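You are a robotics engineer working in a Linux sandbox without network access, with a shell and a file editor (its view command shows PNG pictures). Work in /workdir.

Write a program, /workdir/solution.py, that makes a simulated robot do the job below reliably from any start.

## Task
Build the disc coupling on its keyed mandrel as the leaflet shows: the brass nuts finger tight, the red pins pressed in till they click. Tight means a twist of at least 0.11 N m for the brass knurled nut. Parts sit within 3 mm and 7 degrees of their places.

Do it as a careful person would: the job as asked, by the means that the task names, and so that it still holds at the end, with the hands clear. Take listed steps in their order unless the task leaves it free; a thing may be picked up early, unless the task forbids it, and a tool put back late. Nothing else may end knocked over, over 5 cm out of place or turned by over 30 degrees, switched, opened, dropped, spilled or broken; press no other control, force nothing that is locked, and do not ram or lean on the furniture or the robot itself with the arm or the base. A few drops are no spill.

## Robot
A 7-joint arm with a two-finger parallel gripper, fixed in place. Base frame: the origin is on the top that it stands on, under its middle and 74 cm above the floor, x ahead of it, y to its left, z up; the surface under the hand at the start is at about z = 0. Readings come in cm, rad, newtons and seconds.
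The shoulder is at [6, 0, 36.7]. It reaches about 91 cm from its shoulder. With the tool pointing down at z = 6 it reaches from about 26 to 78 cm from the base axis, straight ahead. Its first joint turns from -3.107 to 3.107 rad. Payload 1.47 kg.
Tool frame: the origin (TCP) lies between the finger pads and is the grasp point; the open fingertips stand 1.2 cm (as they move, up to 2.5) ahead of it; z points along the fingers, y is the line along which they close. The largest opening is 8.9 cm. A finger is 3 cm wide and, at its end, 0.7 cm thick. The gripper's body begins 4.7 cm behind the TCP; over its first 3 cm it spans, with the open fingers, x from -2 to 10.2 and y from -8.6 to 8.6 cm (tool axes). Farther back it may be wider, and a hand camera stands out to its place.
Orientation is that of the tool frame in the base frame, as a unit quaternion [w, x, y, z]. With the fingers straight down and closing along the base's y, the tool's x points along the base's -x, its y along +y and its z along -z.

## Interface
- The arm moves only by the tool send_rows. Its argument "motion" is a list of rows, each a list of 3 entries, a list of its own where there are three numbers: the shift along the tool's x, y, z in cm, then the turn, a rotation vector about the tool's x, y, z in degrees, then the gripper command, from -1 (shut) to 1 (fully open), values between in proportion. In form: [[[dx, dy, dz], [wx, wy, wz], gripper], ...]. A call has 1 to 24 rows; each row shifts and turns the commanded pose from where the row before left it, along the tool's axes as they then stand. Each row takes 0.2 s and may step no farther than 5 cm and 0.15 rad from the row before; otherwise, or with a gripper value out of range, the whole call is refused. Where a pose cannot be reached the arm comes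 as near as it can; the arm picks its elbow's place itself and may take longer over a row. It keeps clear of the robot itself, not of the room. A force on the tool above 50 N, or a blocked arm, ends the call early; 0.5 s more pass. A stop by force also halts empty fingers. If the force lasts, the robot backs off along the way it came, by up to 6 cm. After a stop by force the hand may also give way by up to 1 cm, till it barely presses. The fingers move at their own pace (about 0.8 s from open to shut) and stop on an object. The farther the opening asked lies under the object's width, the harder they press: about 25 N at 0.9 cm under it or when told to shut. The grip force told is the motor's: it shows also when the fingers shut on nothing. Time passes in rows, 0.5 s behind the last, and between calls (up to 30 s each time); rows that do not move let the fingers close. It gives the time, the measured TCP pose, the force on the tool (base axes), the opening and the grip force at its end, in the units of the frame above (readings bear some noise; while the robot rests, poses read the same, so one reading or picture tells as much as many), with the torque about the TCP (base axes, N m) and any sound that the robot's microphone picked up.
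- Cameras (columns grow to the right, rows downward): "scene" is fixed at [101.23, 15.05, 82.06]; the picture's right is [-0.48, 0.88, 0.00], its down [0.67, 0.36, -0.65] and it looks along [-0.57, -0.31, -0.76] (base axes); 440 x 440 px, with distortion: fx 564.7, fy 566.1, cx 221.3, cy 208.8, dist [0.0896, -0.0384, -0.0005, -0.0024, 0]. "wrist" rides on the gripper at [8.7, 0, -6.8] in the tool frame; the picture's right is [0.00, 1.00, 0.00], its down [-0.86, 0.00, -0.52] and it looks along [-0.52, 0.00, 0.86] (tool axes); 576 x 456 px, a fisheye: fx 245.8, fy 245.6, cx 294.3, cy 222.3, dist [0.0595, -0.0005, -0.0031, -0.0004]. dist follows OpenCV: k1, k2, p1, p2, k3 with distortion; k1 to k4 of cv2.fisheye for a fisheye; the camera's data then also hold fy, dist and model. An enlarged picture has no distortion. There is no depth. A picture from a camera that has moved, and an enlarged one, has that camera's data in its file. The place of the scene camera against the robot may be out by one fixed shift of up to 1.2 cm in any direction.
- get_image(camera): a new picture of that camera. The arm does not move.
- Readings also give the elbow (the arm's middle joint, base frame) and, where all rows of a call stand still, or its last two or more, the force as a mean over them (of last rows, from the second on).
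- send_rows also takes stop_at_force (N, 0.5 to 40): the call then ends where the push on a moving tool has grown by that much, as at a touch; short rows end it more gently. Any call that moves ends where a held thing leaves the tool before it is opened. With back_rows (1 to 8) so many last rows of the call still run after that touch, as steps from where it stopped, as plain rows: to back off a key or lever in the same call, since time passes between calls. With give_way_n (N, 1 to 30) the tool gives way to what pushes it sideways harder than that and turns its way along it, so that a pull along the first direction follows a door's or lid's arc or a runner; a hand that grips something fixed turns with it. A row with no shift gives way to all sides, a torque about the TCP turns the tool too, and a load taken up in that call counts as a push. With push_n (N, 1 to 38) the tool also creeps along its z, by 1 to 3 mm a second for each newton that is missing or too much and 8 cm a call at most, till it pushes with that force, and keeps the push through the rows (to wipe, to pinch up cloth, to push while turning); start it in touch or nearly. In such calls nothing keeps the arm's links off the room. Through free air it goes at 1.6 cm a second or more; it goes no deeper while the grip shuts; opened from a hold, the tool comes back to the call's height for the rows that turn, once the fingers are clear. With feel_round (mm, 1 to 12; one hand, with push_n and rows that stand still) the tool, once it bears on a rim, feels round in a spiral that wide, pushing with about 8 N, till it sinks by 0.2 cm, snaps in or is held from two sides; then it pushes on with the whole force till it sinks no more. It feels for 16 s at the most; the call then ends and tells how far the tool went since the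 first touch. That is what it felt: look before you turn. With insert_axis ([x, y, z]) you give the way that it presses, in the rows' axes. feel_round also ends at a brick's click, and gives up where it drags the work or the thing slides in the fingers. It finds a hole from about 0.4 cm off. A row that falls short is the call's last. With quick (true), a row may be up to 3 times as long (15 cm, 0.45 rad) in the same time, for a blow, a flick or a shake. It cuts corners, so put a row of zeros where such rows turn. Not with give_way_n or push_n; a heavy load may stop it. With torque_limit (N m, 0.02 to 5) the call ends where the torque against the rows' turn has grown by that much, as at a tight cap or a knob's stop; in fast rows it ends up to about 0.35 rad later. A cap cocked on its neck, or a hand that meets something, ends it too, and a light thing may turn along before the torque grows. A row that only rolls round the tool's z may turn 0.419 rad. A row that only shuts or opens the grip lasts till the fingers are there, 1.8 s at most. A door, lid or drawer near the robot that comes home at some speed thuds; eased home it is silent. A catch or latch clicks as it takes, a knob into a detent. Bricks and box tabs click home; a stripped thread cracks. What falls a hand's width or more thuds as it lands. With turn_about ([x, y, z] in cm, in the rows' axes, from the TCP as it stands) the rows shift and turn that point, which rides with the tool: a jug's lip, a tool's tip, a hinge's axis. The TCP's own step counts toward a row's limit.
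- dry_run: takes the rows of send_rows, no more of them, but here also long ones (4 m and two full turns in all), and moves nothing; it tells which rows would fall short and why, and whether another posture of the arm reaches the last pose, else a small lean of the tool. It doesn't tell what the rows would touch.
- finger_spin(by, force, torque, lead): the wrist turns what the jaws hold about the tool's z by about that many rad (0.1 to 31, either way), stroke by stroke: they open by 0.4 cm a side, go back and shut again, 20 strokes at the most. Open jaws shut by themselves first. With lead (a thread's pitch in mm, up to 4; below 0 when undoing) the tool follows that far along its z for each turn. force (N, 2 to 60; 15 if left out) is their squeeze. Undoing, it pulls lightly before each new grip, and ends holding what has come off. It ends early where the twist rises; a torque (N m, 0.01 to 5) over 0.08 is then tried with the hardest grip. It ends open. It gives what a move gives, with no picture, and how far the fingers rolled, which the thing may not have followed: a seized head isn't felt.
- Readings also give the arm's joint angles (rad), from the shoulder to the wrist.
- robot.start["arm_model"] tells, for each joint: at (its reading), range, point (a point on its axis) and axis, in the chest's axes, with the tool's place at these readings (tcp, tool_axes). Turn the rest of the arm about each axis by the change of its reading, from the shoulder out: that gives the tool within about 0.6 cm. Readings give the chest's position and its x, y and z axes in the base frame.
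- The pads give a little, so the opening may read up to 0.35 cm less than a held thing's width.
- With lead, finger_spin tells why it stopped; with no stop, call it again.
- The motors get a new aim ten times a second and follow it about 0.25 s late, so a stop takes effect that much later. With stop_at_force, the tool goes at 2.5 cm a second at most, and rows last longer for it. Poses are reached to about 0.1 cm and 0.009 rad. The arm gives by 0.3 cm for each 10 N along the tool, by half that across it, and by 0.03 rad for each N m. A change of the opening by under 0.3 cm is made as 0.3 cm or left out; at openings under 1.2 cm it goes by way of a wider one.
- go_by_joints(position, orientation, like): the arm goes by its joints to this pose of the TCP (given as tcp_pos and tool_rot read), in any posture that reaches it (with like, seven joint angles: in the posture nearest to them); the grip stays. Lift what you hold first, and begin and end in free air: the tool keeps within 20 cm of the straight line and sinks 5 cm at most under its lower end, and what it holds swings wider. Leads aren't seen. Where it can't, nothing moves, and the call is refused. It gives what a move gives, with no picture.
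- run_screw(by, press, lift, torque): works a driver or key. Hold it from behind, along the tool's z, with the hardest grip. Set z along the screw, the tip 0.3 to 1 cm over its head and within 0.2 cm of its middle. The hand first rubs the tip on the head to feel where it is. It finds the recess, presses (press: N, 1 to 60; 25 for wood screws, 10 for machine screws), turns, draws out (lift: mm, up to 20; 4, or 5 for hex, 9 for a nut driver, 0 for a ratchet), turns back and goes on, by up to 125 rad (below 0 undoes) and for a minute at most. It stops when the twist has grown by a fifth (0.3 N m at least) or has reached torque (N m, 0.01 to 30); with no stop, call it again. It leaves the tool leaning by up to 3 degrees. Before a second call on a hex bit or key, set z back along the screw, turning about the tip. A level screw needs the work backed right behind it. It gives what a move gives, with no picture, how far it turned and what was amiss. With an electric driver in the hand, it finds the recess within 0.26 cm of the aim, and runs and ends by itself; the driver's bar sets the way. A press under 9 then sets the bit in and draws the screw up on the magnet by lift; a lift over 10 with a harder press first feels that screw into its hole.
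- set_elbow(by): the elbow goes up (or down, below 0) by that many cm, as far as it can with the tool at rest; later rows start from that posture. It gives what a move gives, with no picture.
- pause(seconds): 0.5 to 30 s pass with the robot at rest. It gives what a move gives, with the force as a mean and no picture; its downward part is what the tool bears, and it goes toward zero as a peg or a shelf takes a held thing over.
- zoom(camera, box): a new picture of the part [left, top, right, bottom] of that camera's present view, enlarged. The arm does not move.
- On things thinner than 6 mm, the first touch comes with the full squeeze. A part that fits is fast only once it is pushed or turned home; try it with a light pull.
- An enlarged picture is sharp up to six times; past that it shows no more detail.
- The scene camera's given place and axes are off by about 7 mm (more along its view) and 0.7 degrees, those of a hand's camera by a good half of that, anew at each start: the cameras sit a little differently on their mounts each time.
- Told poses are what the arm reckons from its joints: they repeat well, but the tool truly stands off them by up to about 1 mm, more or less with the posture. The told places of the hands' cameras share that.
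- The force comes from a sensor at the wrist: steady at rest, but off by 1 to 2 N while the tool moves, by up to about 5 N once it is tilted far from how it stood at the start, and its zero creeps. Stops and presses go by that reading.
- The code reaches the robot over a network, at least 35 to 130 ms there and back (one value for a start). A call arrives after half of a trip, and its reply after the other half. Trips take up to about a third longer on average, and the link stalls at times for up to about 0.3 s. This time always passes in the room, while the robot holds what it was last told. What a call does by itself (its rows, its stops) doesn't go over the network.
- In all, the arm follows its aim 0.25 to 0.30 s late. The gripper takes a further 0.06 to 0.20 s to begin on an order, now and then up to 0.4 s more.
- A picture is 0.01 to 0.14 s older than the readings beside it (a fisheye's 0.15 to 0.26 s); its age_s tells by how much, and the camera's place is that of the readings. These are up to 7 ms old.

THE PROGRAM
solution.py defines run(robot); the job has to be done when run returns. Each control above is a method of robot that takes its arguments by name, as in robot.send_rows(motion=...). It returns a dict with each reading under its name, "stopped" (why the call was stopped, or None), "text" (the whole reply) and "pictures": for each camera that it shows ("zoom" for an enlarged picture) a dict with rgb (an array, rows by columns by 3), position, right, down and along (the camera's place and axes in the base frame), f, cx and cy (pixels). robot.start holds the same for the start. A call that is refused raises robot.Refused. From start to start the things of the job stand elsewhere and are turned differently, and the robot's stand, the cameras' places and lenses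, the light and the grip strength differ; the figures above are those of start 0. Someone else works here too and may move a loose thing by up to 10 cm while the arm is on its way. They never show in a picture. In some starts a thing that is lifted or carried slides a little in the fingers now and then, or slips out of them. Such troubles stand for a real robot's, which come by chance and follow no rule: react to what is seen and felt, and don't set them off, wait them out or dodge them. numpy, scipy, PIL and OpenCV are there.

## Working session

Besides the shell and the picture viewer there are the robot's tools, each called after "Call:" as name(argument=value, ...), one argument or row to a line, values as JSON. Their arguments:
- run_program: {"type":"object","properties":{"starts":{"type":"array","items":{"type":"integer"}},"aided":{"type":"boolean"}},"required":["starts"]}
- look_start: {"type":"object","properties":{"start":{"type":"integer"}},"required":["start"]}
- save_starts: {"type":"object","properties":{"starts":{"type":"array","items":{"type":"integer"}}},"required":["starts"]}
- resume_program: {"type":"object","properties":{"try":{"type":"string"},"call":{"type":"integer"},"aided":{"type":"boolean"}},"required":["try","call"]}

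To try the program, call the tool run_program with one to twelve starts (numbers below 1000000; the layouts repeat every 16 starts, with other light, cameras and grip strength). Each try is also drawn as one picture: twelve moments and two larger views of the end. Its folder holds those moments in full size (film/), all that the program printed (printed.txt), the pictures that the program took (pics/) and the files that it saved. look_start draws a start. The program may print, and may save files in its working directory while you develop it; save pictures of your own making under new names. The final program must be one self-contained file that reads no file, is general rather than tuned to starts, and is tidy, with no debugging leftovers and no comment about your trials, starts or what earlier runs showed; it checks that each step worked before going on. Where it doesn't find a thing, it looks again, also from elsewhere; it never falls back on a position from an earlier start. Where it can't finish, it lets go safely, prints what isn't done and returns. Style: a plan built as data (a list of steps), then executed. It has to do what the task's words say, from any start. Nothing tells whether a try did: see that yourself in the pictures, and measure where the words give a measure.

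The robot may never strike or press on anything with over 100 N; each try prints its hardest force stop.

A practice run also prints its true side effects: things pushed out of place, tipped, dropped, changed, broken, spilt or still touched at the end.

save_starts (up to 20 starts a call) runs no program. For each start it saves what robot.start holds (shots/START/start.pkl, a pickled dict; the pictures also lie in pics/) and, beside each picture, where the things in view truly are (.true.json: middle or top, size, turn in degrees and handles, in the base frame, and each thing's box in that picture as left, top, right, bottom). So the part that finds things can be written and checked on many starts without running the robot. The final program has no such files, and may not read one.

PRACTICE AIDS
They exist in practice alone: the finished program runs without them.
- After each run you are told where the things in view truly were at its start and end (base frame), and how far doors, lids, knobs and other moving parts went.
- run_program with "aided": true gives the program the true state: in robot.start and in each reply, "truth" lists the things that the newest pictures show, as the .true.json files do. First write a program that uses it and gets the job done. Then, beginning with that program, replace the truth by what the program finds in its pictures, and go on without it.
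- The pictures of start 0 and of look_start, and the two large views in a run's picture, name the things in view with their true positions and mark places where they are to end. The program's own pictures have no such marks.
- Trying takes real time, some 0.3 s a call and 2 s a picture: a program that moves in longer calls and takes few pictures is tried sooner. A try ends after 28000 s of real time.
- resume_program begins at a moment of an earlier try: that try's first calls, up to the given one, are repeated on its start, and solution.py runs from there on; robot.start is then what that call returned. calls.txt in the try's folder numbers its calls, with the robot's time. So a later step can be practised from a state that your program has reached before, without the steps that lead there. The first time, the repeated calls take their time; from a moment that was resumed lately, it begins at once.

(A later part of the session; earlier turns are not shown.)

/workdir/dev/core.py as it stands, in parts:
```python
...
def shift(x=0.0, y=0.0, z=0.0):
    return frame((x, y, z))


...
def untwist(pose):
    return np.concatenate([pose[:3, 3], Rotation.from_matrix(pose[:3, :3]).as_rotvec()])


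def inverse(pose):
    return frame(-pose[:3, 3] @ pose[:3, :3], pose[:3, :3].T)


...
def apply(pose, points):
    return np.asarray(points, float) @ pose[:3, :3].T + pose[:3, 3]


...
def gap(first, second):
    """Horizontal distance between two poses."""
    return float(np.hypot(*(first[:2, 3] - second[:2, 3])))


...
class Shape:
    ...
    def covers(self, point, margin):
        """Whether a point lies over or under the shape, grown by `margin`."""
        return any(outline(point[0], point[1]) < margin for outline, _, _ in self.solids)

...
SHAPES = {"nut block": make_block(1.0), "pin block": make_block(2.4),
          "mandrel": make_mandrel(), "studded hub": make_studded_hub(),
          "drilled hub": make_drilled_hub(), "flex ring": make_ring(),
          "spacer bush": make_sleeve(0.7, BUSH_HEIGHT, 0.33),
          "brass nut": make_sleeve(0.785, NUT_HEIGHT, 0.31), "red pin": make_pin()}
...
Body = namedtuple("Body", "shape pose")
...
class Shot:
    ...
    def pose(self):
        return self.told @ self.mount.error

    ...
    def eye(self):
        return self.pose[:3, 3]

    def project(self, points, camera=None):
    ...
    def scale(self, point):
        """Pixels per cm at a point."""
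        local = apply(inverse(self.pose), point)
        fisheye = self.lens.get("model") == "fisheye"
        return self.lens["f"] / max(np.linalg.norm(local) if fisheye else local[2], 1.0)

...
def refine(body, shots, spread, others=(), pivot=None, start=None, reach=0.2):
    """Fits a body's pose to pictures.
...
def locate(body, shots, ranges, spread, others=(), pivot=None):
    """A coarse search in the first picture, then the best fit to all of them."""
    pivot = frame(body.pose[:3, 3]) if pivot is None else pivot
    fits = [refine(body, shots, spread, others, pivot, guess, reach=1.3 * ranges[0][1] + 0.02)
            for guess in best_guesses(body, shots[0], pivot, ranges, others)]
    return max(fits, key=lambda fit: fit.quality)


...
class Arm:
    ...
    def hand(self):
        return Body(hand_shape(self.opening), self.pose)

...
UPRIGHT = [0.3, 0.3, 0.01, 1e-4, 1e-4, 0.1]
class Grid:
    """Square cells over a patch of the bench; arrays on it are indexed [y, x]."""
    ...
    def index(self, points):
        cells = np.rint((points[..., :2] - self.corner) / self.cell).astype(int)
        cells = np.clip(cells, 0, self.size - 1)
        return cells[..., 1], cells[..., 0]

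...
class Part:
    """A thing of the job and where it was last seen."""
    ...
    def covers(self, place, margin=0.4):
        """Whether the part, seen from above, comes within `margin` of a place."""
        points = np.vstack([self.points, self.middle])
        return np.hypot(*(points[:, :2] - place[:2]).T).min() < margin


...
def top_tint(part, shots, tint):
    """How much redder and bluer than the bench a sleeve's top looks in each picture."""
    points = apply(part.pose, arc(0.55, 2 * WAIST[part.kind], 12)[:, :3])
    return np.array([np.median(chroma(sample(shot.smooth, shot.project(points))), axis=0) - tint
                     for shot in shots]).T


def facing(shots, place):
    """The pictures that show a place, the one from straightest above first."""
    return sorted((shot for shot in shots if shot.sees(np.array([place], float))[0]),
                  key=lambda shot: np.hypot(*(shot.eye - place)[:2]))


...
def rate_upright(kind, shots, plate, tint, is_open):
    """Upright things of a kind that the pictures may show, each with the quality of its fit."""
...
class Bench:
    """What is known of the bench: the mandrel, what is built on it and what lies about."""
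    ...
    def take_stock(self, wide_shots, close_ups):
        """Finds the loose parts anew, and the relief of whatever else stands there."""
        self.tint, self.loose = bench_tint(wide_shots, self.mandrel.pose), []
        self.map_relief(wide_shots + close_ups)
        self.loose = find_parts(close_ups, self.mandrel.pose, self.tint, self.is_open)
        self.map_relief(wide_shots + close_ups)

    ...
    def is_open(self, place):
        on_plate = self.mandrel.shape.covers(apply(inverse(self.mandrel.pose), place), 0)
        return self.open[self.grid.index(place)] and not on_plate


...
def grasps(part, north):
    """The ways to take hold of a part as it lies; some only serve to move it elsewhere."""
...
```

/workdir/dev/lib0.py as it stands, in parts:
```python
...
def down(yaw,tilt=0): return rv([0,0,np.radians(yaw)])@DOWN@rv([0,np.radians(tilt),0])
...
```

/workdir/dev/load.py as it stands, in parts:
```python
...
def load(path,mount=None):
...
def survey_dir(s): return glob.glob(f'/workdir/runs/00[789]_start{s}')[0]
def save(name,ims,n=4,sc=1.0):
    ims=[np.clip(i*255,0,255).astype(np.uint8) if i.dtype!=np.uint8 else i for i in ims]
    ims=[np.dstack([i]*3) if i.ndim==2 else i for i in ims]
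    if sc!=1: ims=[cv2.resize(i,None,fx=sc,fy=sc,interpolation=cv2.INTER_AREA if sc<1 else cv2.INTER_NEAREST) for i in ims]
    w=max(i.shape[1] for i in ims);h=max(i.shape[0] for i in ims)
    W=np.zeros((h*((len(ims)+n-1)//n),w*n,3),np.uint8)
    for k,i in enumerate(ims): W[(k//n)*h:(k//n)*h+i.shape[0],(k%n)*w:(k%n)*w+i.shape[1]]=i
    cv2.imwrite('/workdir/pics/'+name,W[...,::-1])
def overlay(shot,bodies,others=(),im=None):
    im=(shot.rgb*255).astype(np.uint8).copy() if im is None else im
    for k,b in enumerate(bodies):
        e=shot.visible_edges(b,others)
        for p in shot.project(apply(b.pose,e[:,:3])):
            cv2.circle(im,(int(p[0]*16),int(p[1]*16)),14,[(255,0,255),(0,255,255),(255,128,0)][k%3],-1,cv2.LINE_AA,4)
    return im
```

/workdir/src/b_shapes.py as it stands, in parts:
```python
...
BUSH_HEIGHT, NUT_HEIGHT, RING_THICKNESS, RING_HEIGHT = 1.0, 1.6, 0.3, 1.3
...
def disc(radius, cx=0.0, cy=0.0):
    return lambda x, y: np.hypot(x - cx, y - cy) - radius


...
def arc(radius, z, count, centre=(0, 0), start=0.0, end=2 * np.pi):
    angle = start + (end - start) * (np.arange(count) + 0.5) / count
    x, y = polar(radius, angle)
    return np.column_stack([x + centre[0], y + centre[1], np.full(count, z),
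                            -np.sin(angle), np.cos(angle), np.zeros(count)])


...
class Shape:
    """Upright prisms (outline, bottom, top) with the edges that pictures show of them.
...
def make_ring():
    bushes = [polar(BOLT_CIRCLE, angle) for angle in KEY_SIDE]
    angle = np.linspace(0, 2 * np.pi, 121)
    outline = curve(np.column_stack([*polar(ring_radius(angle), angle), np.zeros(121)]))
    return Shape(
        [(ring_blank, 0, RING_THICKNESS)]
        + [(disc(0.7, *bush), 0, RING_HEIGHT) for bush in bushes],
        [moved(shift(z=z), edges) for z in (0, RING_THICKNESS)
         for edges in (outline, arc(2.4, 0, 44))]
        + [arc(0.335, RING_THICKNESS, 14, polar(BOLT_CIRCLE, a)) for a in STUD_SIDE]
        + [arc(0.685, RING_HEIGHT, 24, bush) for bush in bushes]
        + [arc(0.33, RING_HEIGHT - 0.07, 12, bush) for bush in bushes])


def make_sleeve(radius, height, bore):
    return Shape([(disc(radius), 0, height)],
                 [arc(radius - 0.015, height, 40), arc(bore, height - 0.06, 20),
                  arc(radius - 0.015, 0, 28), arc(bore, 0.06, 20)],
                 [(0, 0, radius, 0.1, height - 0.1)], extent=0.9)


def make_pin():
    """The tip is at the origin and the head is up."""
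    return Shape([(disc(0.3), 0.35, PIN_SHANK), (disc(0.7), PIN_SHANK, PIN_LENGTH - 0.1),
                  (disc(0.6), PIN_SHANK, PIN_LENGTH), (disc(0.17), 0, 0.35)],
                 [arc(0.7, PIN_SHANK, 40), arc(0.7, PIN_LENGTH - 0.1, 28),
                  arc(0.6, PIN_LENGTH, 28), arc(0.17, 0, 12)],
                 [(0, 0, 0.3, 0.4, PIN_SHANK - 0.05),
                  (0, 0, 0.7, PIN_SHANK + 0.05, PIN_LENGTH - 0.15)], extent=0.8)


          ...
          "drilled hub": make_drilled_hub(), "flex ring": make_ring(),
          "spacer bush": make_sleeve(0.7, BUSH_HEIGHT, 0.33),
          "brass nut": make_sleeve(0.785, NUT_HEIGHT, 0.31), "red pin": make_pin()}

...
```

View /workdir/start0/pics/000_scene.png

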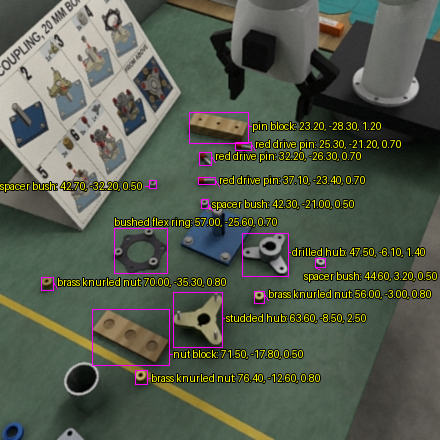

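```bash
cd /workdir; cp -r src dev/src_v1; python - <<'EOF'
import re
def sub(path, old, new):
    s=open(path).read(); assert s.count(old)==1, (path, old, s.count(old)); open(path,'w').write(s.replace(old,new))
sub('src/b_shapes.py','''def make_sleeve(radius, height, bore):
    return Shape([(disc(radius), 0, height)],
                 [arc(radius - 0.015, height, 40), arc(bore, height - 0.06, 20),
                  arc(radius - 0.015, 0, 28), arc(bore, 0.06, 20)],
                 [(0, 0, radius, 0.1, height - 0.1)], extent=0.9)
''','''def make_sleeve(radius, height, bore, skirt=0.0):
    """A bush, or a nut, whose lowest `skirt` cm are as narrow as a bush."""
    return Shape([(disc(radius), skirt, height), (disc(0.7), 0, height)],
                 [arc(radius - 0.015, height, 40), arc(bore, height - 0.06, 20),
                  arc(0.685, 0, 28), arc(bore, 0.06, 20)],
                 [(0, 0, radius, skirt + 0.1, height - 0.1)], extent=0.9)
''')
sub('src/b_shapes.py','make_sleeve(0.785, NUT_HEIGHT, 0.31)','make_sleeve(0.785, NUT_HEIGHT, 0.31, 0.3)')
EOF
cat > dev/k15.py <<'EOF'
from load import *
log,shots,truth,mount=load('/workdir/runs/011_start9')
st=pickle.load(open('/workdir/runs/011_start9/state_0241.pkl','rb')); mount.error=st['mount']
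S={s.index:s for s in shots}
ims=[]
for i,kind in ((127,'spacer bush'),(156,'spacer bush'),(192,'spacer bush'),(257,'brass nut'),(291,'brass nut'),(324,'brass nut')):
    s=S[i]; tool=s.hand.pose
    part=Part(kind,np.eye(4)); g=[h for h in grasps(part,0)][0]
    held=inverse(g.pose)@part.pose
    body=Body(part.shape,tool@held); pivot=tool@shift(z=2)
    for spread in ([0.15,0.05,0.08,0.01,0.03,0.05],[0.4,0.1,0.08,0.01,0.02,0.05],[0.6,0.1,0.6,0.01,0.2,0.05],[0.6,0.1,0.6,0.01,0.005,0.05]):
        f=locate(body,[s],{0:(0.4,0.08),2:(0.6,0.08)},spread,pivot=pivot)
        print(i,kind,round(f.quality,2),untwist(inverse(pivot)@f.pose@inverse(body.pose)@pivot).round(3))
    ims.append(overlay(s,[Body(part.shape,f.pose)]))
save('a.png',ims,3)
EOF
cd dev; python k15.py
```

```text
127 spacer bush 0.97 [-0.101  0.015 -0.018  0.     0.022 -0.   ]
127 spacer bush 0.97 [-0.119  0.004  0.005  0.     0.011 -0.   ]
127 spacer bush 0.95 [-0.099  0.016 -0.018  0.     0.033 -0.   ]
127 spacer bush 0.97 [-0.132  0.002  0.024 -0.     0.     0.   ]
156 spacer bush 0.89 [-0.113  0.004 -0.023  0.     0.018 -0.   ]
156 spacer bush 0.89 [-0.131 -0.    -0.005 -0.     0.012  0.   ]
156 spacer bush 0.9 [-0.161 -0.009  0.036  0.     0.03  -0.   ]
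156 spacer bush 0.89 [-0.127  0.    -0.009 -0.     0.001 -0.   ]
192 spacer bush 1.0 [-0.106 -0.037 -0.006 -0.001  0.024  0.   ]
192 spacer bush 0.99 [-0.129 -0.048  0.017 -0.001  0.013  0.   ]
192 spacer bush 0.99 [-0.137 -0.043  0.028 -0.001  0.031  0.   ]
192 spacer bush 0.99 [-0.167 -0.052  0.061 -0.     0.001 -0.   ]
257 brass nut 0.74 [-0.197  0.025 -0.005  0.001  0.002 -0.   ]
257 brass nut 0.74 [-0.232  0.019  0.028  0.001  0.    -0.   ]
257 brass nut 0.93 [-0.39   0.009  0.214  0.001  0.015 -0.   ]
257 brass nut 0.96 [-0.382  0.017  0.204  0.001  0.001  0.   ]
291 brass nut 0.84 [-0.155  0.001  0.01   0.001  0.    -0.   ]
291 brass nut 0.91 [-0.18   0.     0.037  0.001  0.001  0.   ]
291 brass nut 0.96 [-0.29  -0.007  0.164  0.002  0.007 -0.   ]
291 brass nut 0.97 [-0.29  -0.007  0.162  0.002  0.     0.   ]
324 brass nut 0.79 [-0.073 -0.047  0.024  0.001 -0.005  0.   ]
324 brass nut 0.77 [-0.087 -0.055  0.042  0.001 -0.001  0.   ]
324 brass nut 0.96 [-0.264 -0.051  0.254  0.001  0.01  -0.   ]
324 brass nut 0.95 [-0.252 -0.051  0.241  0.001  0.     0.   ]
```

```bash
cd /workdir/dev; cat > k16.py <<'EOF'
from load import *
log,shots,truth,mount=load('/workdir/runs/011_start9')
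st=pickle.load(open('/workdir/runs/011_start9/state_0241.pkl','rb')); mount.error=st['mount']
S={s.index:s for s in shots}
ims=[]
for i,kind in ((257,'brass nut'),(291,'brass nut'),(192,'spacer bush')):
    s=S[i]; tool=s.hand.pose
    part=Part(kind,np.eye(4)); g=[h for h in grasps(part,0)][0]
    held=inverse(g.pose)@part.pose
    body=Body(part.shape,tool@held); pivot=tool@shift(z=2)
    f=locate(body,[s],{0:(0.4,0.08),2:(0.0,0.08)},[0.4,0.1,0.01,0.01,0.005,0.05],pivot=pivot)
    print(i,kind,round(f.quality,2),untwist(inverse(pivot)@f.pose@inverse(body.pose)@pivot).round(3), s.scale(f.pose[:3,3]))
    c=s.project(apply(f.pose,(0,0,.7))).astype(int)
    ims.append(s.rgb[c[1]-110:c[1]+110,c[0]-100:c[0]+100]); ims.append(overlay(s,[Body(part.shape,f.pose)])[c[1]-110:c[1]+110,c[0]-100:c[0]+100])
save('a.png',[ims[k] for k in (0,2,4,1,3,5)],3,2)
EOF
python k16.py
```

```text
257 brass nut 0.69 [-0.209  0.023  0.     0.001 -0.    -0.   ] 104.83930598089812
291 brass nut 0.87 [-0.145 -0.014  0.001  0.002 -0.    -0.   ] 105.2886403357318
192 spacer bush 0.99 [-0.111 -0.05   0.    -0.001  0.001 -0.   ] 107.55920598266847
```

View /workdir/pics/a.png

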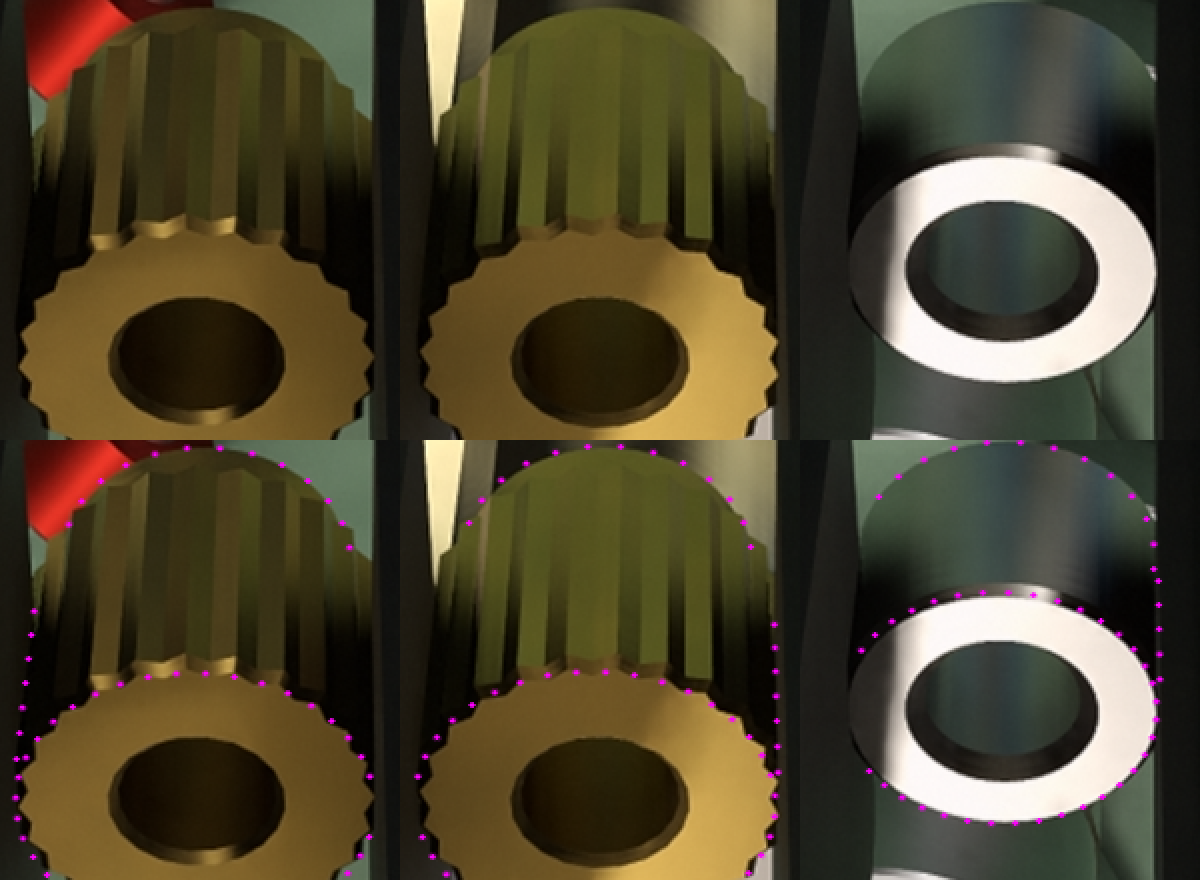

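```bash
cd /workdir/runs/011_start9; python - <<'EOF'
import cv2,numpy as np
ims=[cv2.imread(f) for f in ('fit_0227_held.jpg','fit_0355_held.jpg','fit_0388_held.jpg','fit_0233_stack.jpg','fit_0394_stack.jpg','fit_0330_stack.jpg')]
print([i.shape for i in ims])
ims=[cv2.resize(i,(620,620)) for i in ims]
cv2.imwrite('/workdir/pics/a.png',np.vstack([np.hstack(ims[:3]),np.hstack(ims[3:])]))
EOF
```

```text
[(576, 576, 3), (576, 576, 3), (576, 576, 3), (576, 576, 3), (576, 576, 3), (576, 576, 3)]
```

View /workdir/pics/a.png

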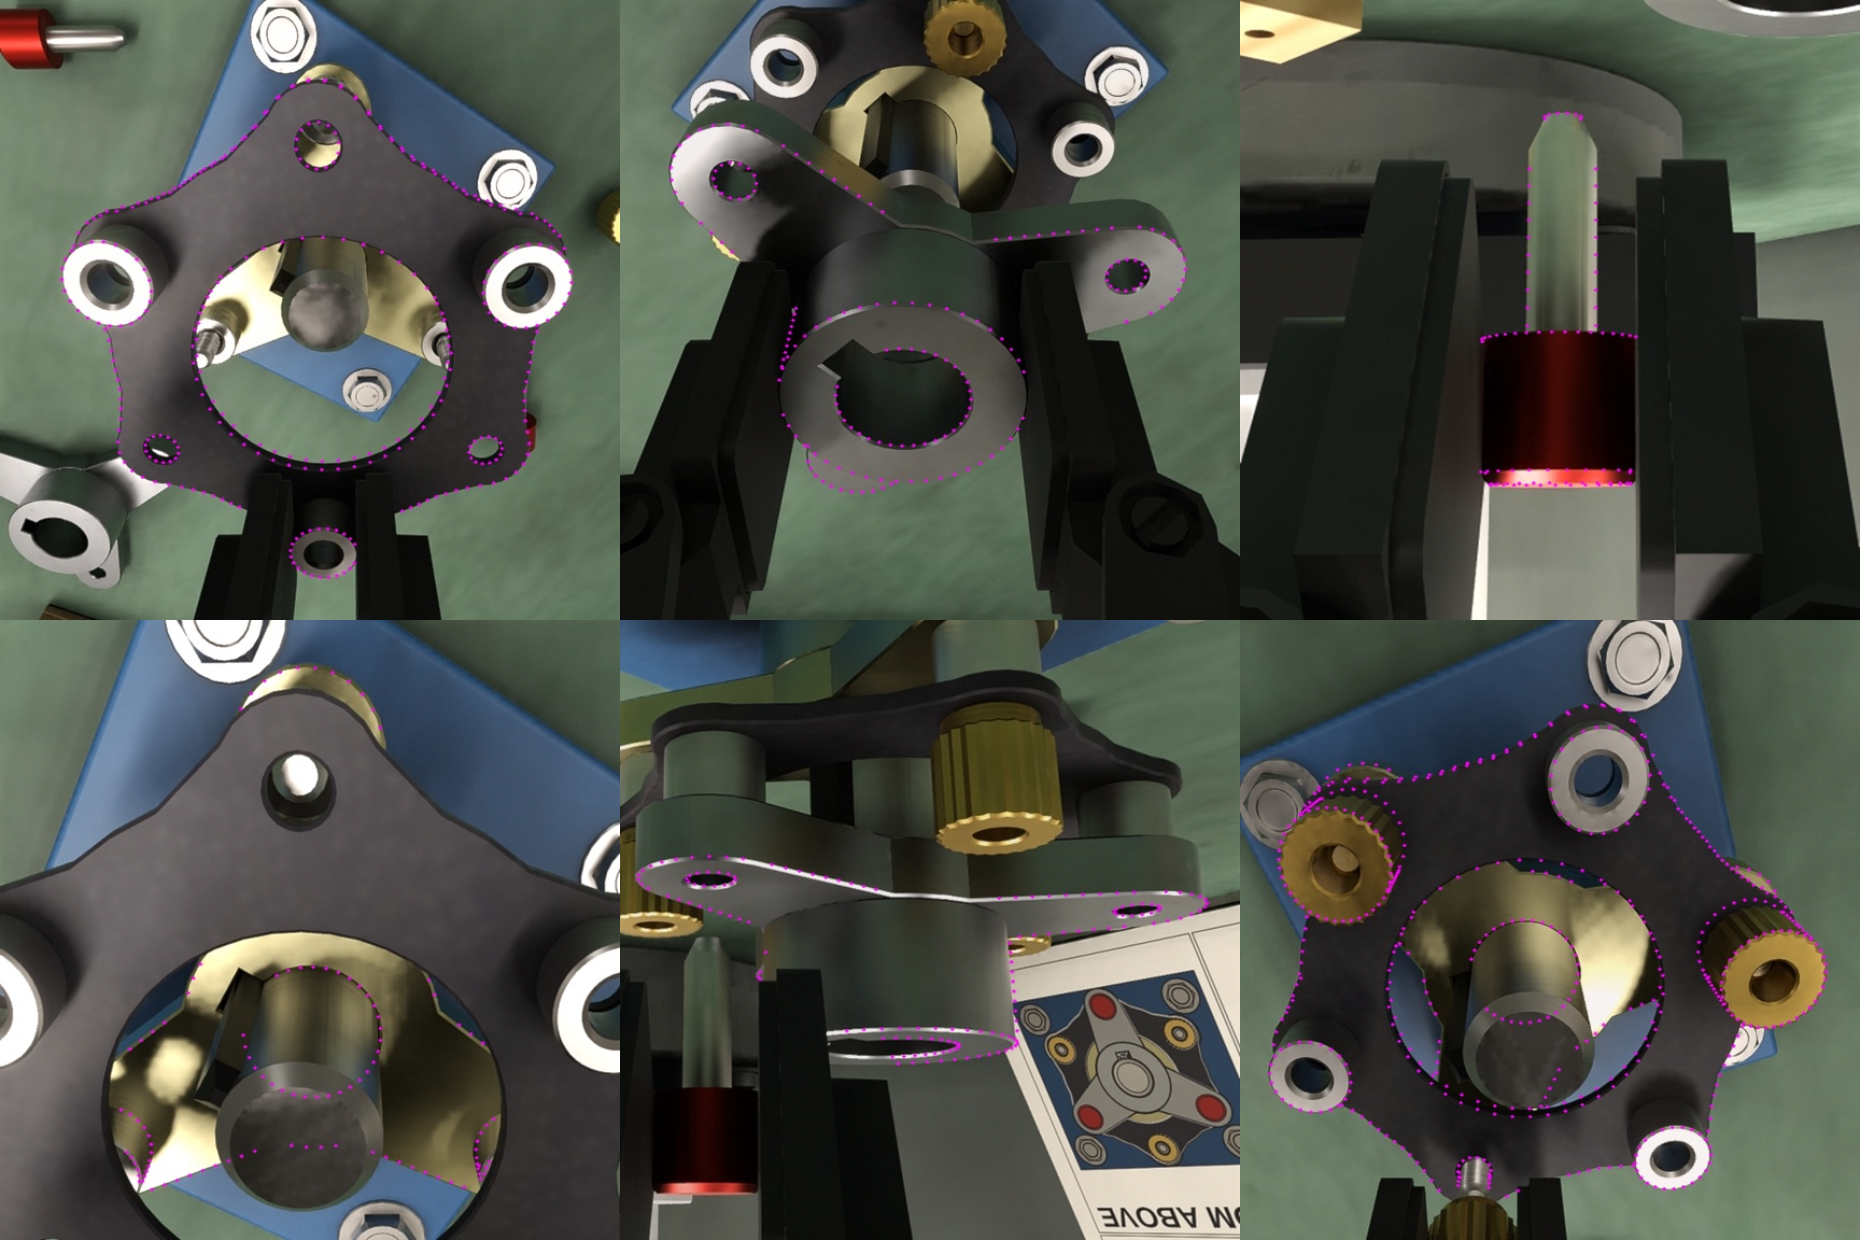

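```bash
cd /workdir; python - <<'EOF'
def sub(path, old, new):
    s=open(path).read(); assert s.count(old)==1, (path, old, s.count(old)); open(path,'w').write(s.replace(old,new))
s=open('src/b_shapes.py').read()
a=s.index('def make_sleeve'); b=s.index('def make_pin')
s=s[:a]+'''def make_spacer():
    return Shape([(disc(0.7), 0, BUSH_HEIGHT)],
                 [arc(0.665, BUSH_HEIGHT, 40), arc(0.415, BUSH_HEIGHT, 20), arc(0.695, 0.03, 28),
                  arc(0.415, 0, 20)],
                 [(0, 0, 0.7, 0.1, BUSH_HEIGHT - 0.1)], extent=0.9)


def make_nut():
    """The knurled end is up, the plain skirt down."""
    return Shape([(disc(0.78), 0.3, NUT_HEIGHT - 0.05), (disc(0.7), 0, NUT_HEIGHT)],
                 [arc(0.735, NUT_HEIGHT, 40), arc(0.375, NUT_HEIGHT, 20), arc(0.685, 0.01, 28),
                  arc(0.375, 0, 20)],
                 [(0, 0, 0.78, 0.4, NUT_HEIGHT - 0.1)], extent=0.9)


'''+s[b:]
open('src/b_shapes.py','w').write(s)
sub('src/b_shapes.py','''          "spacer bush": make_sleeve(0.7, BUSH_HEIGHT, 0.33),
          "brass nut": make_sleeve(0.785, NUT_HEIGHT, 0.31, 0.3), "red pin": make_pin()}''','''          "spacer bush": make_spacer(), "brass nut": make_nut(), "red pin": make_pin()}''')
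sub('src/b_shapes.py','''        + [arc(0.685, RING_HEIGHT, 24, bush) for bush in bushes]
        + [arc(0.33, RING_HEIGHT - 0.07, 12, bush) for bush in bushes])''','''        + [arc(0.67, RING_HEIGHT, 24, bush) for bush in bushes]
        + [arc(0.415, RING_HEIGHT, 12, bush) for bush in bushes])''')
EOF
cd dev; python k15.py; for f in k5 k6 k7; do echo "== $f"; cat $f.py; done
```

```text
127 spacer bush 0.98 [-0.06   0.012 -0.061  0.002  0.002 -0.   ]
127 spacer bush 0.98 [-0.071  0.012 -0.05   0.002  0.001 -0.   ]
127 spacer bush 0.98 [ 0.008  0.017 -0.13   0.001  0.01  -0.   ]
127 spacer bush 0.98 [-0.01   0.016 -0.114  0.001  0.001  0.   ]
156 spacer bush 0.92 [-0.082  0.001 -0.049  0.     0.003 -0.   ]
156 spacer bush 0.92 [-0.095 -0.    -0.036  0.     0.001 -0.   ]
156 spacer bush 0.92 [-0.041  0.003 -0.093  0.     0.006 -0.   ]
156 spacer bush 0.92 [-0.046  0.003 -0.089  0.     0.     0.   ]
192 spacer bush 0.99 [-0.063 -0.034 -0.052 -0.001  0.005  0.   ]
192 spacer bush 0.96 [-0.081 -0.036 -0.034 -0.     0.002 -0.   ]
192 spacer bush 0.99 [-0.02  -0.033 -0.097 -0.001  0.011  0.   ]
192 spacer bush 0.99 [-0.037 -0.033 -0.08  -0.     0.001 -0.   ]
257 brass nut 0.98 [-0.156  0.027 -0.029  0.001 -0.011  0.   ]
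257 brass nut 0.97 [-0.179  0.026 -0.006  0.001 -0.009  0.   ]
257 brass nut 0.98 [-0.187  0.026 -0.005  0.002 -0.021  0.   ]
257 brass nut 0.89 [-0.129  0.03  -0.051  0.001 -0.001 -0.   ]
291 brass nut 0.96 [-0.107  0.004 -0.032  0.002 -0.017  0.   ]
291 brass nut 0.94 [-0.121  0.002 -0.017  0.002 -0.012  0.   ]
291 brass nut 0.96 [-0.095  0.004 -0.047  0.003 -0.025  0.001]
291 brass nut 0.88 [-0.003  0.011 -0.125  0.001 -0.    -0.   ]
324 brass nut 0.95 [-0.046 -0.038  0.017  0.001 -0.015  0.   ]
324 brass nut 0.95 [-0.05  -0.04   0.023  0.002 -0.01   0.   ]
324 brass nut 0.95 [-0.088 -0.043  0.058  0.002 -0.021  0.001]
324 brass nut 0.94 [-0.085 -0.042  0.063  0.001 -0.001 -0.   ]
== k5
from load import *
import time,sys
cal=pickle.load(open('cal.pkl','rb'))
NAMES={'studded hub':'studded hub','drilled hub':'drilled hub','flex ring':'bushed flex ring','spacer bush':'spacer bush','brass nut':'brass knurled nut','red pin':'red drive pin','pin block':'pin block','nut block':'nut block'}
W={'studded hub':1,'drilled hub':1,'flex ring':1,'spacer bush':4,'brass nut':4,'red pin':4,'pin block':1,'nut block':1}
def check(s):
    log,shots,truth,m=load(survey_dir(s)); m.error=cal[s][1]; plate=cal[s][0]
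    w=[z for z in shots[1:13] if z.kind=='zoom']; t=time.time()
    grid=Grid(plate[:3,3],66,.4); tint=bench_tint(shots[1:13],plate); H,top=carve(grid,shots[1:13],tint,plate)
    def is_open(p):
        l=apply(inverse(plate),p)
        return top[grid.index(p)] and slab(-4.8,4.8,-5.2,5.2)(l[0],l[1])>0
    parts=find_parts(w,plate,tint,is_open); o=[]; worst=0
    for p in parts:
        P=p.shape.skin; c=apply(p.pose,(P.min(0)+P.max(0))/2)
        near=min([th for th in truth if th['name']==NAMES[p.kind]],key=lambda th:np.hypot(*(np.array(th['centre'][:2])-c[:2])))
        d=np.hypot(*(np.array(near['centre'][:2])-c[:2]))
        if d>.35: o.append(f'FALSE {p.kind} {c.round(1)} {d:.1f}')
        else: worst=max(worst,d)
        if 'hub' in p.kind or 'ring' in p.kind:
            e=wrap(yaw_of(p.pose)-near['yaw']*DEG)/DEG
            o.append(f'{p.kind[:4]} {e:.0f}')
        if p.kind=='red pin':
            o.append(f"pin {np.arccos(p.pose[2,2])/DEG-near['tilt']:.0f}")
    n=[sum(p.kind==k for p in parts) for k in W]
    return f'{s} {n} {worst:.2f} {time.time()-t:.1f}s '+' '.join(o)
from multiprocessing import Pool
cv2.setNumThreads(1)
for l in Pool(2).imap(check,list(map(int,sys.argv[1:])) or range(16)): print(l)
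== k6
from load import *
import time,sys
cal=pickle.load(open('cal.pkl','rb'))
ims=[]
for s in (1,2,6,7,5,11):
    log,shots,truth,m=load(survey_dir(s)); m.error=cal[s][1]; plate=cal[s][0]
    w=[z for z in shots[1:13] if z.kind=='zoom']; tint=bench_tint(shots[1:13],plate)
    if s in (5,11):
        for t in truth:
            if 'knurled' in t['name']:
                g=shift(*t['centre'][:2]); v=facing(w,g[:3,3]); f=refine(Body(SHAPES['brass nut'],g),v,[0.3, 0.3, 0.01, 1e-4, 1e-4, 0.1])
                print(s,t['centre'],len(v),round(f.quality,2),is_brass(Part('brass nut',f.pose),w,tint))
        continue
    grid=Grid(plate[:3,3],48,.125)
    redness = from_above(grid, w, 1.0, lambda s, at: chroma(sample(s.smooth, at))[..., :1])
    redness = mean_over(np.minimum(redness[..., 0], 0.4), disc(0.6)(*grid.stencil(0.7)) < 0)
    for c in grid.peaks(redness,.15,1.2,6):
        h=np.array([*grid.place(*c),.7]); v=facing(w,h)
        if not v: print(s,h,'unseen'); continue
        f=locate_lying('red pin',h,v); print(s,h.round(1),round(redness[c],2),len(v),round(f.quality,2))
        if f.quality<.6 and redness[c]>.25:
            p=v[0].project(h).astype(int); im=overlay(v[0],[Body(SHAPES['red pin'],f.pose)]); ims.append(im[max(0,p[1]-50):p[1]+50,max(0,p[0]-50):p[0]+50])
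save('a.png',ims,5,3)
== k7
import cProfile,pstats
exec(open('k5.py').read().split('from multi')[0])
cv2.setNumThreads(1)
cProfile.run('check(3)','prof'); pstats.Stats('prof').sort_stats('tottime').print_stats(10)
```

```bash
cd /workdir; sed -i 's/arc(0.665, BUSH_HEIGHT, 40)/arc(0.672, BUSH_HEIGHT, 40)/; s/arc(0.685, 0.01, 28)/arc(0.66, 0, 28)/' src/b_shapes.py; cd dev; python k15.py | awk 'NR%4==3||NR%4==0'; python - <<'EOF'
s=open('k5.py').read()
a=s.index("    grid=Grid(plate"); b=s.index("o=[]; worst=0")
s=s[:a]+"    bench=Bench(plate); bench.take_stock([z for z in shots[1:13] if z.kind!='zoom'],w); parts=bench.loose; "+s[b:]
open('k5.py','w').write(s)
EOF
time python k5.py
```

```text
127 spacer bush 0.98 [-0.016  0.016 -0.104  0.001  0.019 -0.   ]
127 spacer bush 0.98 [-0.057  0.013 -0.064  0.001  0.001  0.   ]
156 spacer bush 0.92 [-0.055  0.002 -0.077  0.     0.014 -0.   ]
156 spacer bush 0.92 [-0.068  0.002 -0.068 -0.     0.001 -0.   ]
192 spacer bush 0.99 [-0.049 -0.035 -0.065 -0.     0.018  0.   ]
192 spacer bush 0.95 [-0.106 -0.039 -0.009  0.     0.001  0.   ]
257 brass nut 0.98 [-0.148  0.028 -0.038  0.001 -0.012  0.   ]
257 brass nut 0.98 [-0.146  0.028 -0.035  0.001 -0.001 -0.   ]
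291 brass nut 0.99 [-0.053  0.007 -0.084  0.002 -0.016  0.   ]
291 brass nut 0.97 [-0.042  0.008 -0.088  0.002 -0.001 -0.   ]
324 brass nut 0.96 [-0.044 -0.04   0.021  0.002 -0.01   0.   ]
324 brass nut 0.97 [-0.058 -0.04   0.038  0.002 -0.001 -0.   ]
0 [1, 1, 1, 3, 3, 3, 1, 1] 0.18 11.7s pin -0 pin 0 pin 0 dril -89 stud -90 flex 149
1 [1, 1, 1, 3, 3, 3, 1, 1] 0.16 9.7s pin 0 pin 0 pin -0 stud -90 flex 150 dril -90
2 [1, 1, 1, 2, 3, 3, 1, 1] 0.23 9.6s pin 0 pin 0 pin 0 stud -90 dril -90 flex 30
3 [1, 1, 1, 3, 3, 3, 1, 1] 0.11 10.2s pin -0 pin 0 pin 0 stud -90 dril -90 flex 150
4 [1, 1, 1, 3, 3, 3, 1, 1] 0.12 10.1s pin 0 pin 0 FALSE red pin [ 43.6 -19.3   0.7] 0.5 pin -0 stud -90 dril -90 flex 150
5 [1, 1, 1, 3, 3, 3, 1, 1] 0.11 9.7s pin 0 pin -0 pin 0 dril -90 stud -90 flex -90
6 [1, 1, 1, 3, 3, 3, 1, 1] 0.11 10.8s pin 0 pin -0 FALSE red pin [49.9 67.3  0.7] 0.4 pin -0 stud -90 flex 150 dril -90
7 [1, 1, 1, 3, 3, 3, 1, 1] 0.16 12.0s pin -0 pin -0 pin -0 stud -90 flex -90 dril -90
8 [1, 1, 1, 3, 3, 3, 1, 1] 0.17 10.9s pin -0 pin -0 pin 1 stud -90 dril -89 flex -151
9 [1, 1, 1, 3, 3, 3, 1, 1] 0.27 9.9s FALSE red pin [21.4 15.7  0.7] 0.5 pin 0 pin 0 pin 0 stud -90 dril -90 flex 150
10 [1, 1, 1, 2, 3, 3, 1, 0] 0.33 9.8s pin 0 pin -0 pin 0 dril -90 stud -90 flex -90
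11 [1, 1, 1, 3, 3, 3, 1, 1] 0.18 10.6s pin -0 pin 0 pin -0 stud -90 dril -90 flex 150
12 [1, 1, 1, 3, 3, 3, 1, 1] 0.18 10.2s pin 0 pin 0 pin 0 stud -90 dril -90 flex 150
13 [1, 1, 1, 3, 3, 3, 1, 1] 0.14 10.2s pin 0 pin -0 pin 0 stud -90 flex 30 dril -89
14 [1, 1, 1, 3, 3, 3, 1, 1] 0.20 9.0s pin 0 pin 0 pin 0 stud -90 flex 30 dril -90
15 [1, 1, 1, 3, 3, 3, 1, 1] 0.17 8.1s pin -0 pin -7 pin 0 stud -90 dril -90 flex 30
real	1m25.743s
user	2m46.600s
sys	0m1.535s
```

```bash
cd /workdir/dev; cat > k17.py <<'EOF'
from load import *
import sys
cal=pickle.load(open('cal.pkl','rb'))
ims=[]
for s in (2,10):
    log,shots,truth,m=load(survey_dir(s)); m.error=cal[s][1]; plate=cal[s][0]
    w=[z for z in shots[1:13] if z.kind=='zoom']
    bench=Bench(plate); bench.take_stock([z for z in shots[1:13] if z.kind!='zoom'],w)
    for t in truth:
        if t['name']=='spacer bush' and not any(p.kind=='spacer bush' and np.hypot(*(p.pose[:2,3]-t['centre'][:2]))<.5 for p in bench.loose):
            g=shift(*t['centre'][:2]); v=facing(w,g[:3,3]); f=refine(Body(SHAPES['spacer bush'],g),v[:3],UPRIGHT,reach=.25)
            print(s,t['centre'],apply(inverse(plate),g[:3,3]).round(1),len(v),round(f.quality,2),bench.is_open(g[:3,3]),top_tint(Part('spacer bush',f.pose),v[:3],bench.tint).round(3))
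            print([(round(q,2),p.pose[:2,3].round(1)) for q,p in rate_upright('spacer bush',w,plate,bench.tint,bench.is_open) if gap(p.pose,g)<1])
            for x in v[:3]:
                p=x.project(g[:3,3]).astype(int); ims.append(overlay(x,[])[max(0,p[1]-40):p[1]+40,max(0,p[0]-40):p[0]+40])
save('a.png',ims,6,3)
EOF
python k17.py
```

```text
2 [47.0, -19.5, 0.5] [ 9.7 -4.6  0. ] 3 0.6 True [[0.068 0.058 0.067]
 [0.047 0.056 0.047]]
[(np.float64(0.6), array([ 47. , -19.4]))]
10 [44.0, -31.3, 0.5] [-15.8 -15.6   0. ] 2 0.61 True [[0.075 0.074]
 [0.042 0.036]]
[(np.float64(0.6), array([ 44. , -31.4]))]
```

View /workdir/pics/a.png

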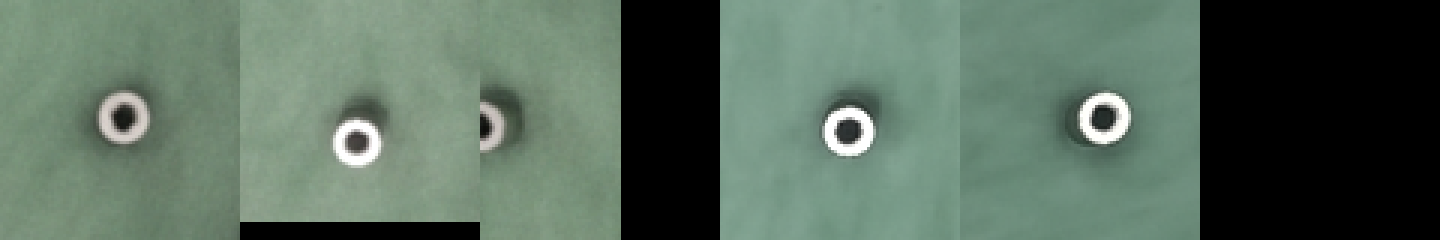

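```bash
cd /workdir/dev; cat > k18.py <<'EOF'
from load import *
import sys
cal=pickle.load(open('cal.pkl','rb'))
N={'spacer bush':'spacer bush','brass nut':'brass knurled nut'}
def one(s):
    log,shots,truth,m=load(survey_dir(s)); m.error=cal[s][1]; plate=cal[s][0]
    w=[z for z in shots[1:13] if z.kind=='zoom']
    bench=Bench(plate); bench.take_stock([z for z in shots[1:13] if z.kind!='zoom'],w)
    big=[p for p in bench.loose if p.kind not in N]
    vac=lambda pl: bench.is_open(pl) and not any(p.covers(pl) for p in big)
    out=[]
    for bore in (0.415,0.375):
        sh=make_spacer(); sh.rims=np.vstack([arc(0.672, BUSH_HEIGHT, 40), arc(bore, BUSH_HEIGHT, 20), arc(0.695, 0.03, 28)]); SHAPES['spacer bush']=sh
        for kind in (N if bore>.4 else ['spacer bush']):
            for q,p in rate_upright(kind,w,plate,bench.tint,vac):
                near=min(truth,key=lambda t:np.hypot(*(p.pose[:2,3]-t['centre'][:2]))); d=np.hypot(*(p.pose[:2,3]-near['centre'][:2]))
                out.append((bore,kind,'true' if near['name']==N[kind] and d<.4 else 'other' if near['name'] in N.values() and d<1.2 else 'false',round(float(q),2),s,near['name'] if d<2 else ''))
    return out
from multiprocessing import Pool
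cv2.setNumThreads(1)
R=sum(Pool(2).map(one,range(16)),[])
for key in sorted({r[:3] for r in R}):
    v=sorted(r[3:] for r in R if r[:3]==key)
    print(key,len(v),[x[0] for x in v[:10]] if key[2]=='true' else v[-7:])
EOF
time python k18.py
```

```text
(0.375, 'spacer bush', 'false') 17 [(0.0, 10, 'blue wiper ring'), (0.0, 11, 'blue wiper ring'), (0.0, 12, 'blue wiper ring'), (0.0, 13, 'blue wiper ring'), (0.0, 14, 'blue wiper ring'), (0.0, 15, 'blue wiper ring'), (0.11, 10, '')]
(0.375, 'spacer bush', 'other') 43 [(0.24, 12, 'brass knurled nut'), (0.26, 12, 'brass knurled nut'), (0.27, 4, 'brass knurled nut'), (0.31, 11, 'brass knurled nut'), (0.32, 9, 'brass knurled nut'), (0.41, 13, 'brass knurled nut'), (0.47, 5, 'brass knurled nut')]
(0.375, 'spacer bush', 'true') 48 [0.62, 0.67, 0.71, 0.72, 0.74, 0.75, 0.76, 0.77, 0.78, 0.78]
(0.415, 'brass nut', 'false') 16 [(0.0, 9, 'blue wiper ring'), (0.0, 10, 'blue wiper ring'), (0.0, 11, 'blue wiper ring'), (0.0, 12, 'blue wiper ring'), (0.0, 13, 'blue wiper ring'), (0.0, 14, 'blue wiper ring'), (0.0, 15, 'blue wiper ring')]
(0.415, 'brass nut', 'other') 45 [(0.51, 3, 'spacer bush'), (0.51, 12, 'spacer bush'), (0.52, 0, 'spacer bush'), (0.52, 11, 'spacer bush'), (0.55, 5, 'spacer bush'), (0.55, 8, 'spacer bush'), (0.57, 12, 'spacer bush')]
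(0.415, 'brass nut', 'true') 48 [0.76, 0.78, 0.78, 0.79, 0.81, 0.81, 0.83, 0.84, 0.84, 0.84]
(0.415, 'spacer bush', 'false') 17 [(0.0, 10, 'blue wiper ring'), (0.0, 11, 'blue wiper ring'), (0.0, 12, 'blue wiper ring'), (0.0, 13, 'blue wiper ring'), (0.0, 14, 'blue wiper ring'), (0.0, 15, 'blue wiper ring'), (0.15, 10, '')]
(0.415, 'spacer bush', 'other') 44 [(0.22, 9, 'brass knurled nut'), (0.22, 12, 'brass knurled nut'), (0.26, 4, 'brass knurled nut'), (0.27, 12, 'brass knurled nut'), (0.36, 13, 'brass knurled nut'), (0.48, 5, 'brass knurled nut'), (0.58, 11, 'brass knurled nut')]
(0.415, 'spacer bush', 'true') 48 [0.6, 0.6, 0.62, 0.63, 0.63, 0.63, 0.63, 0.64, 0.65, 0.65]
real	1m46.020s
user	3m21.982s
sys	0m1.567s
```

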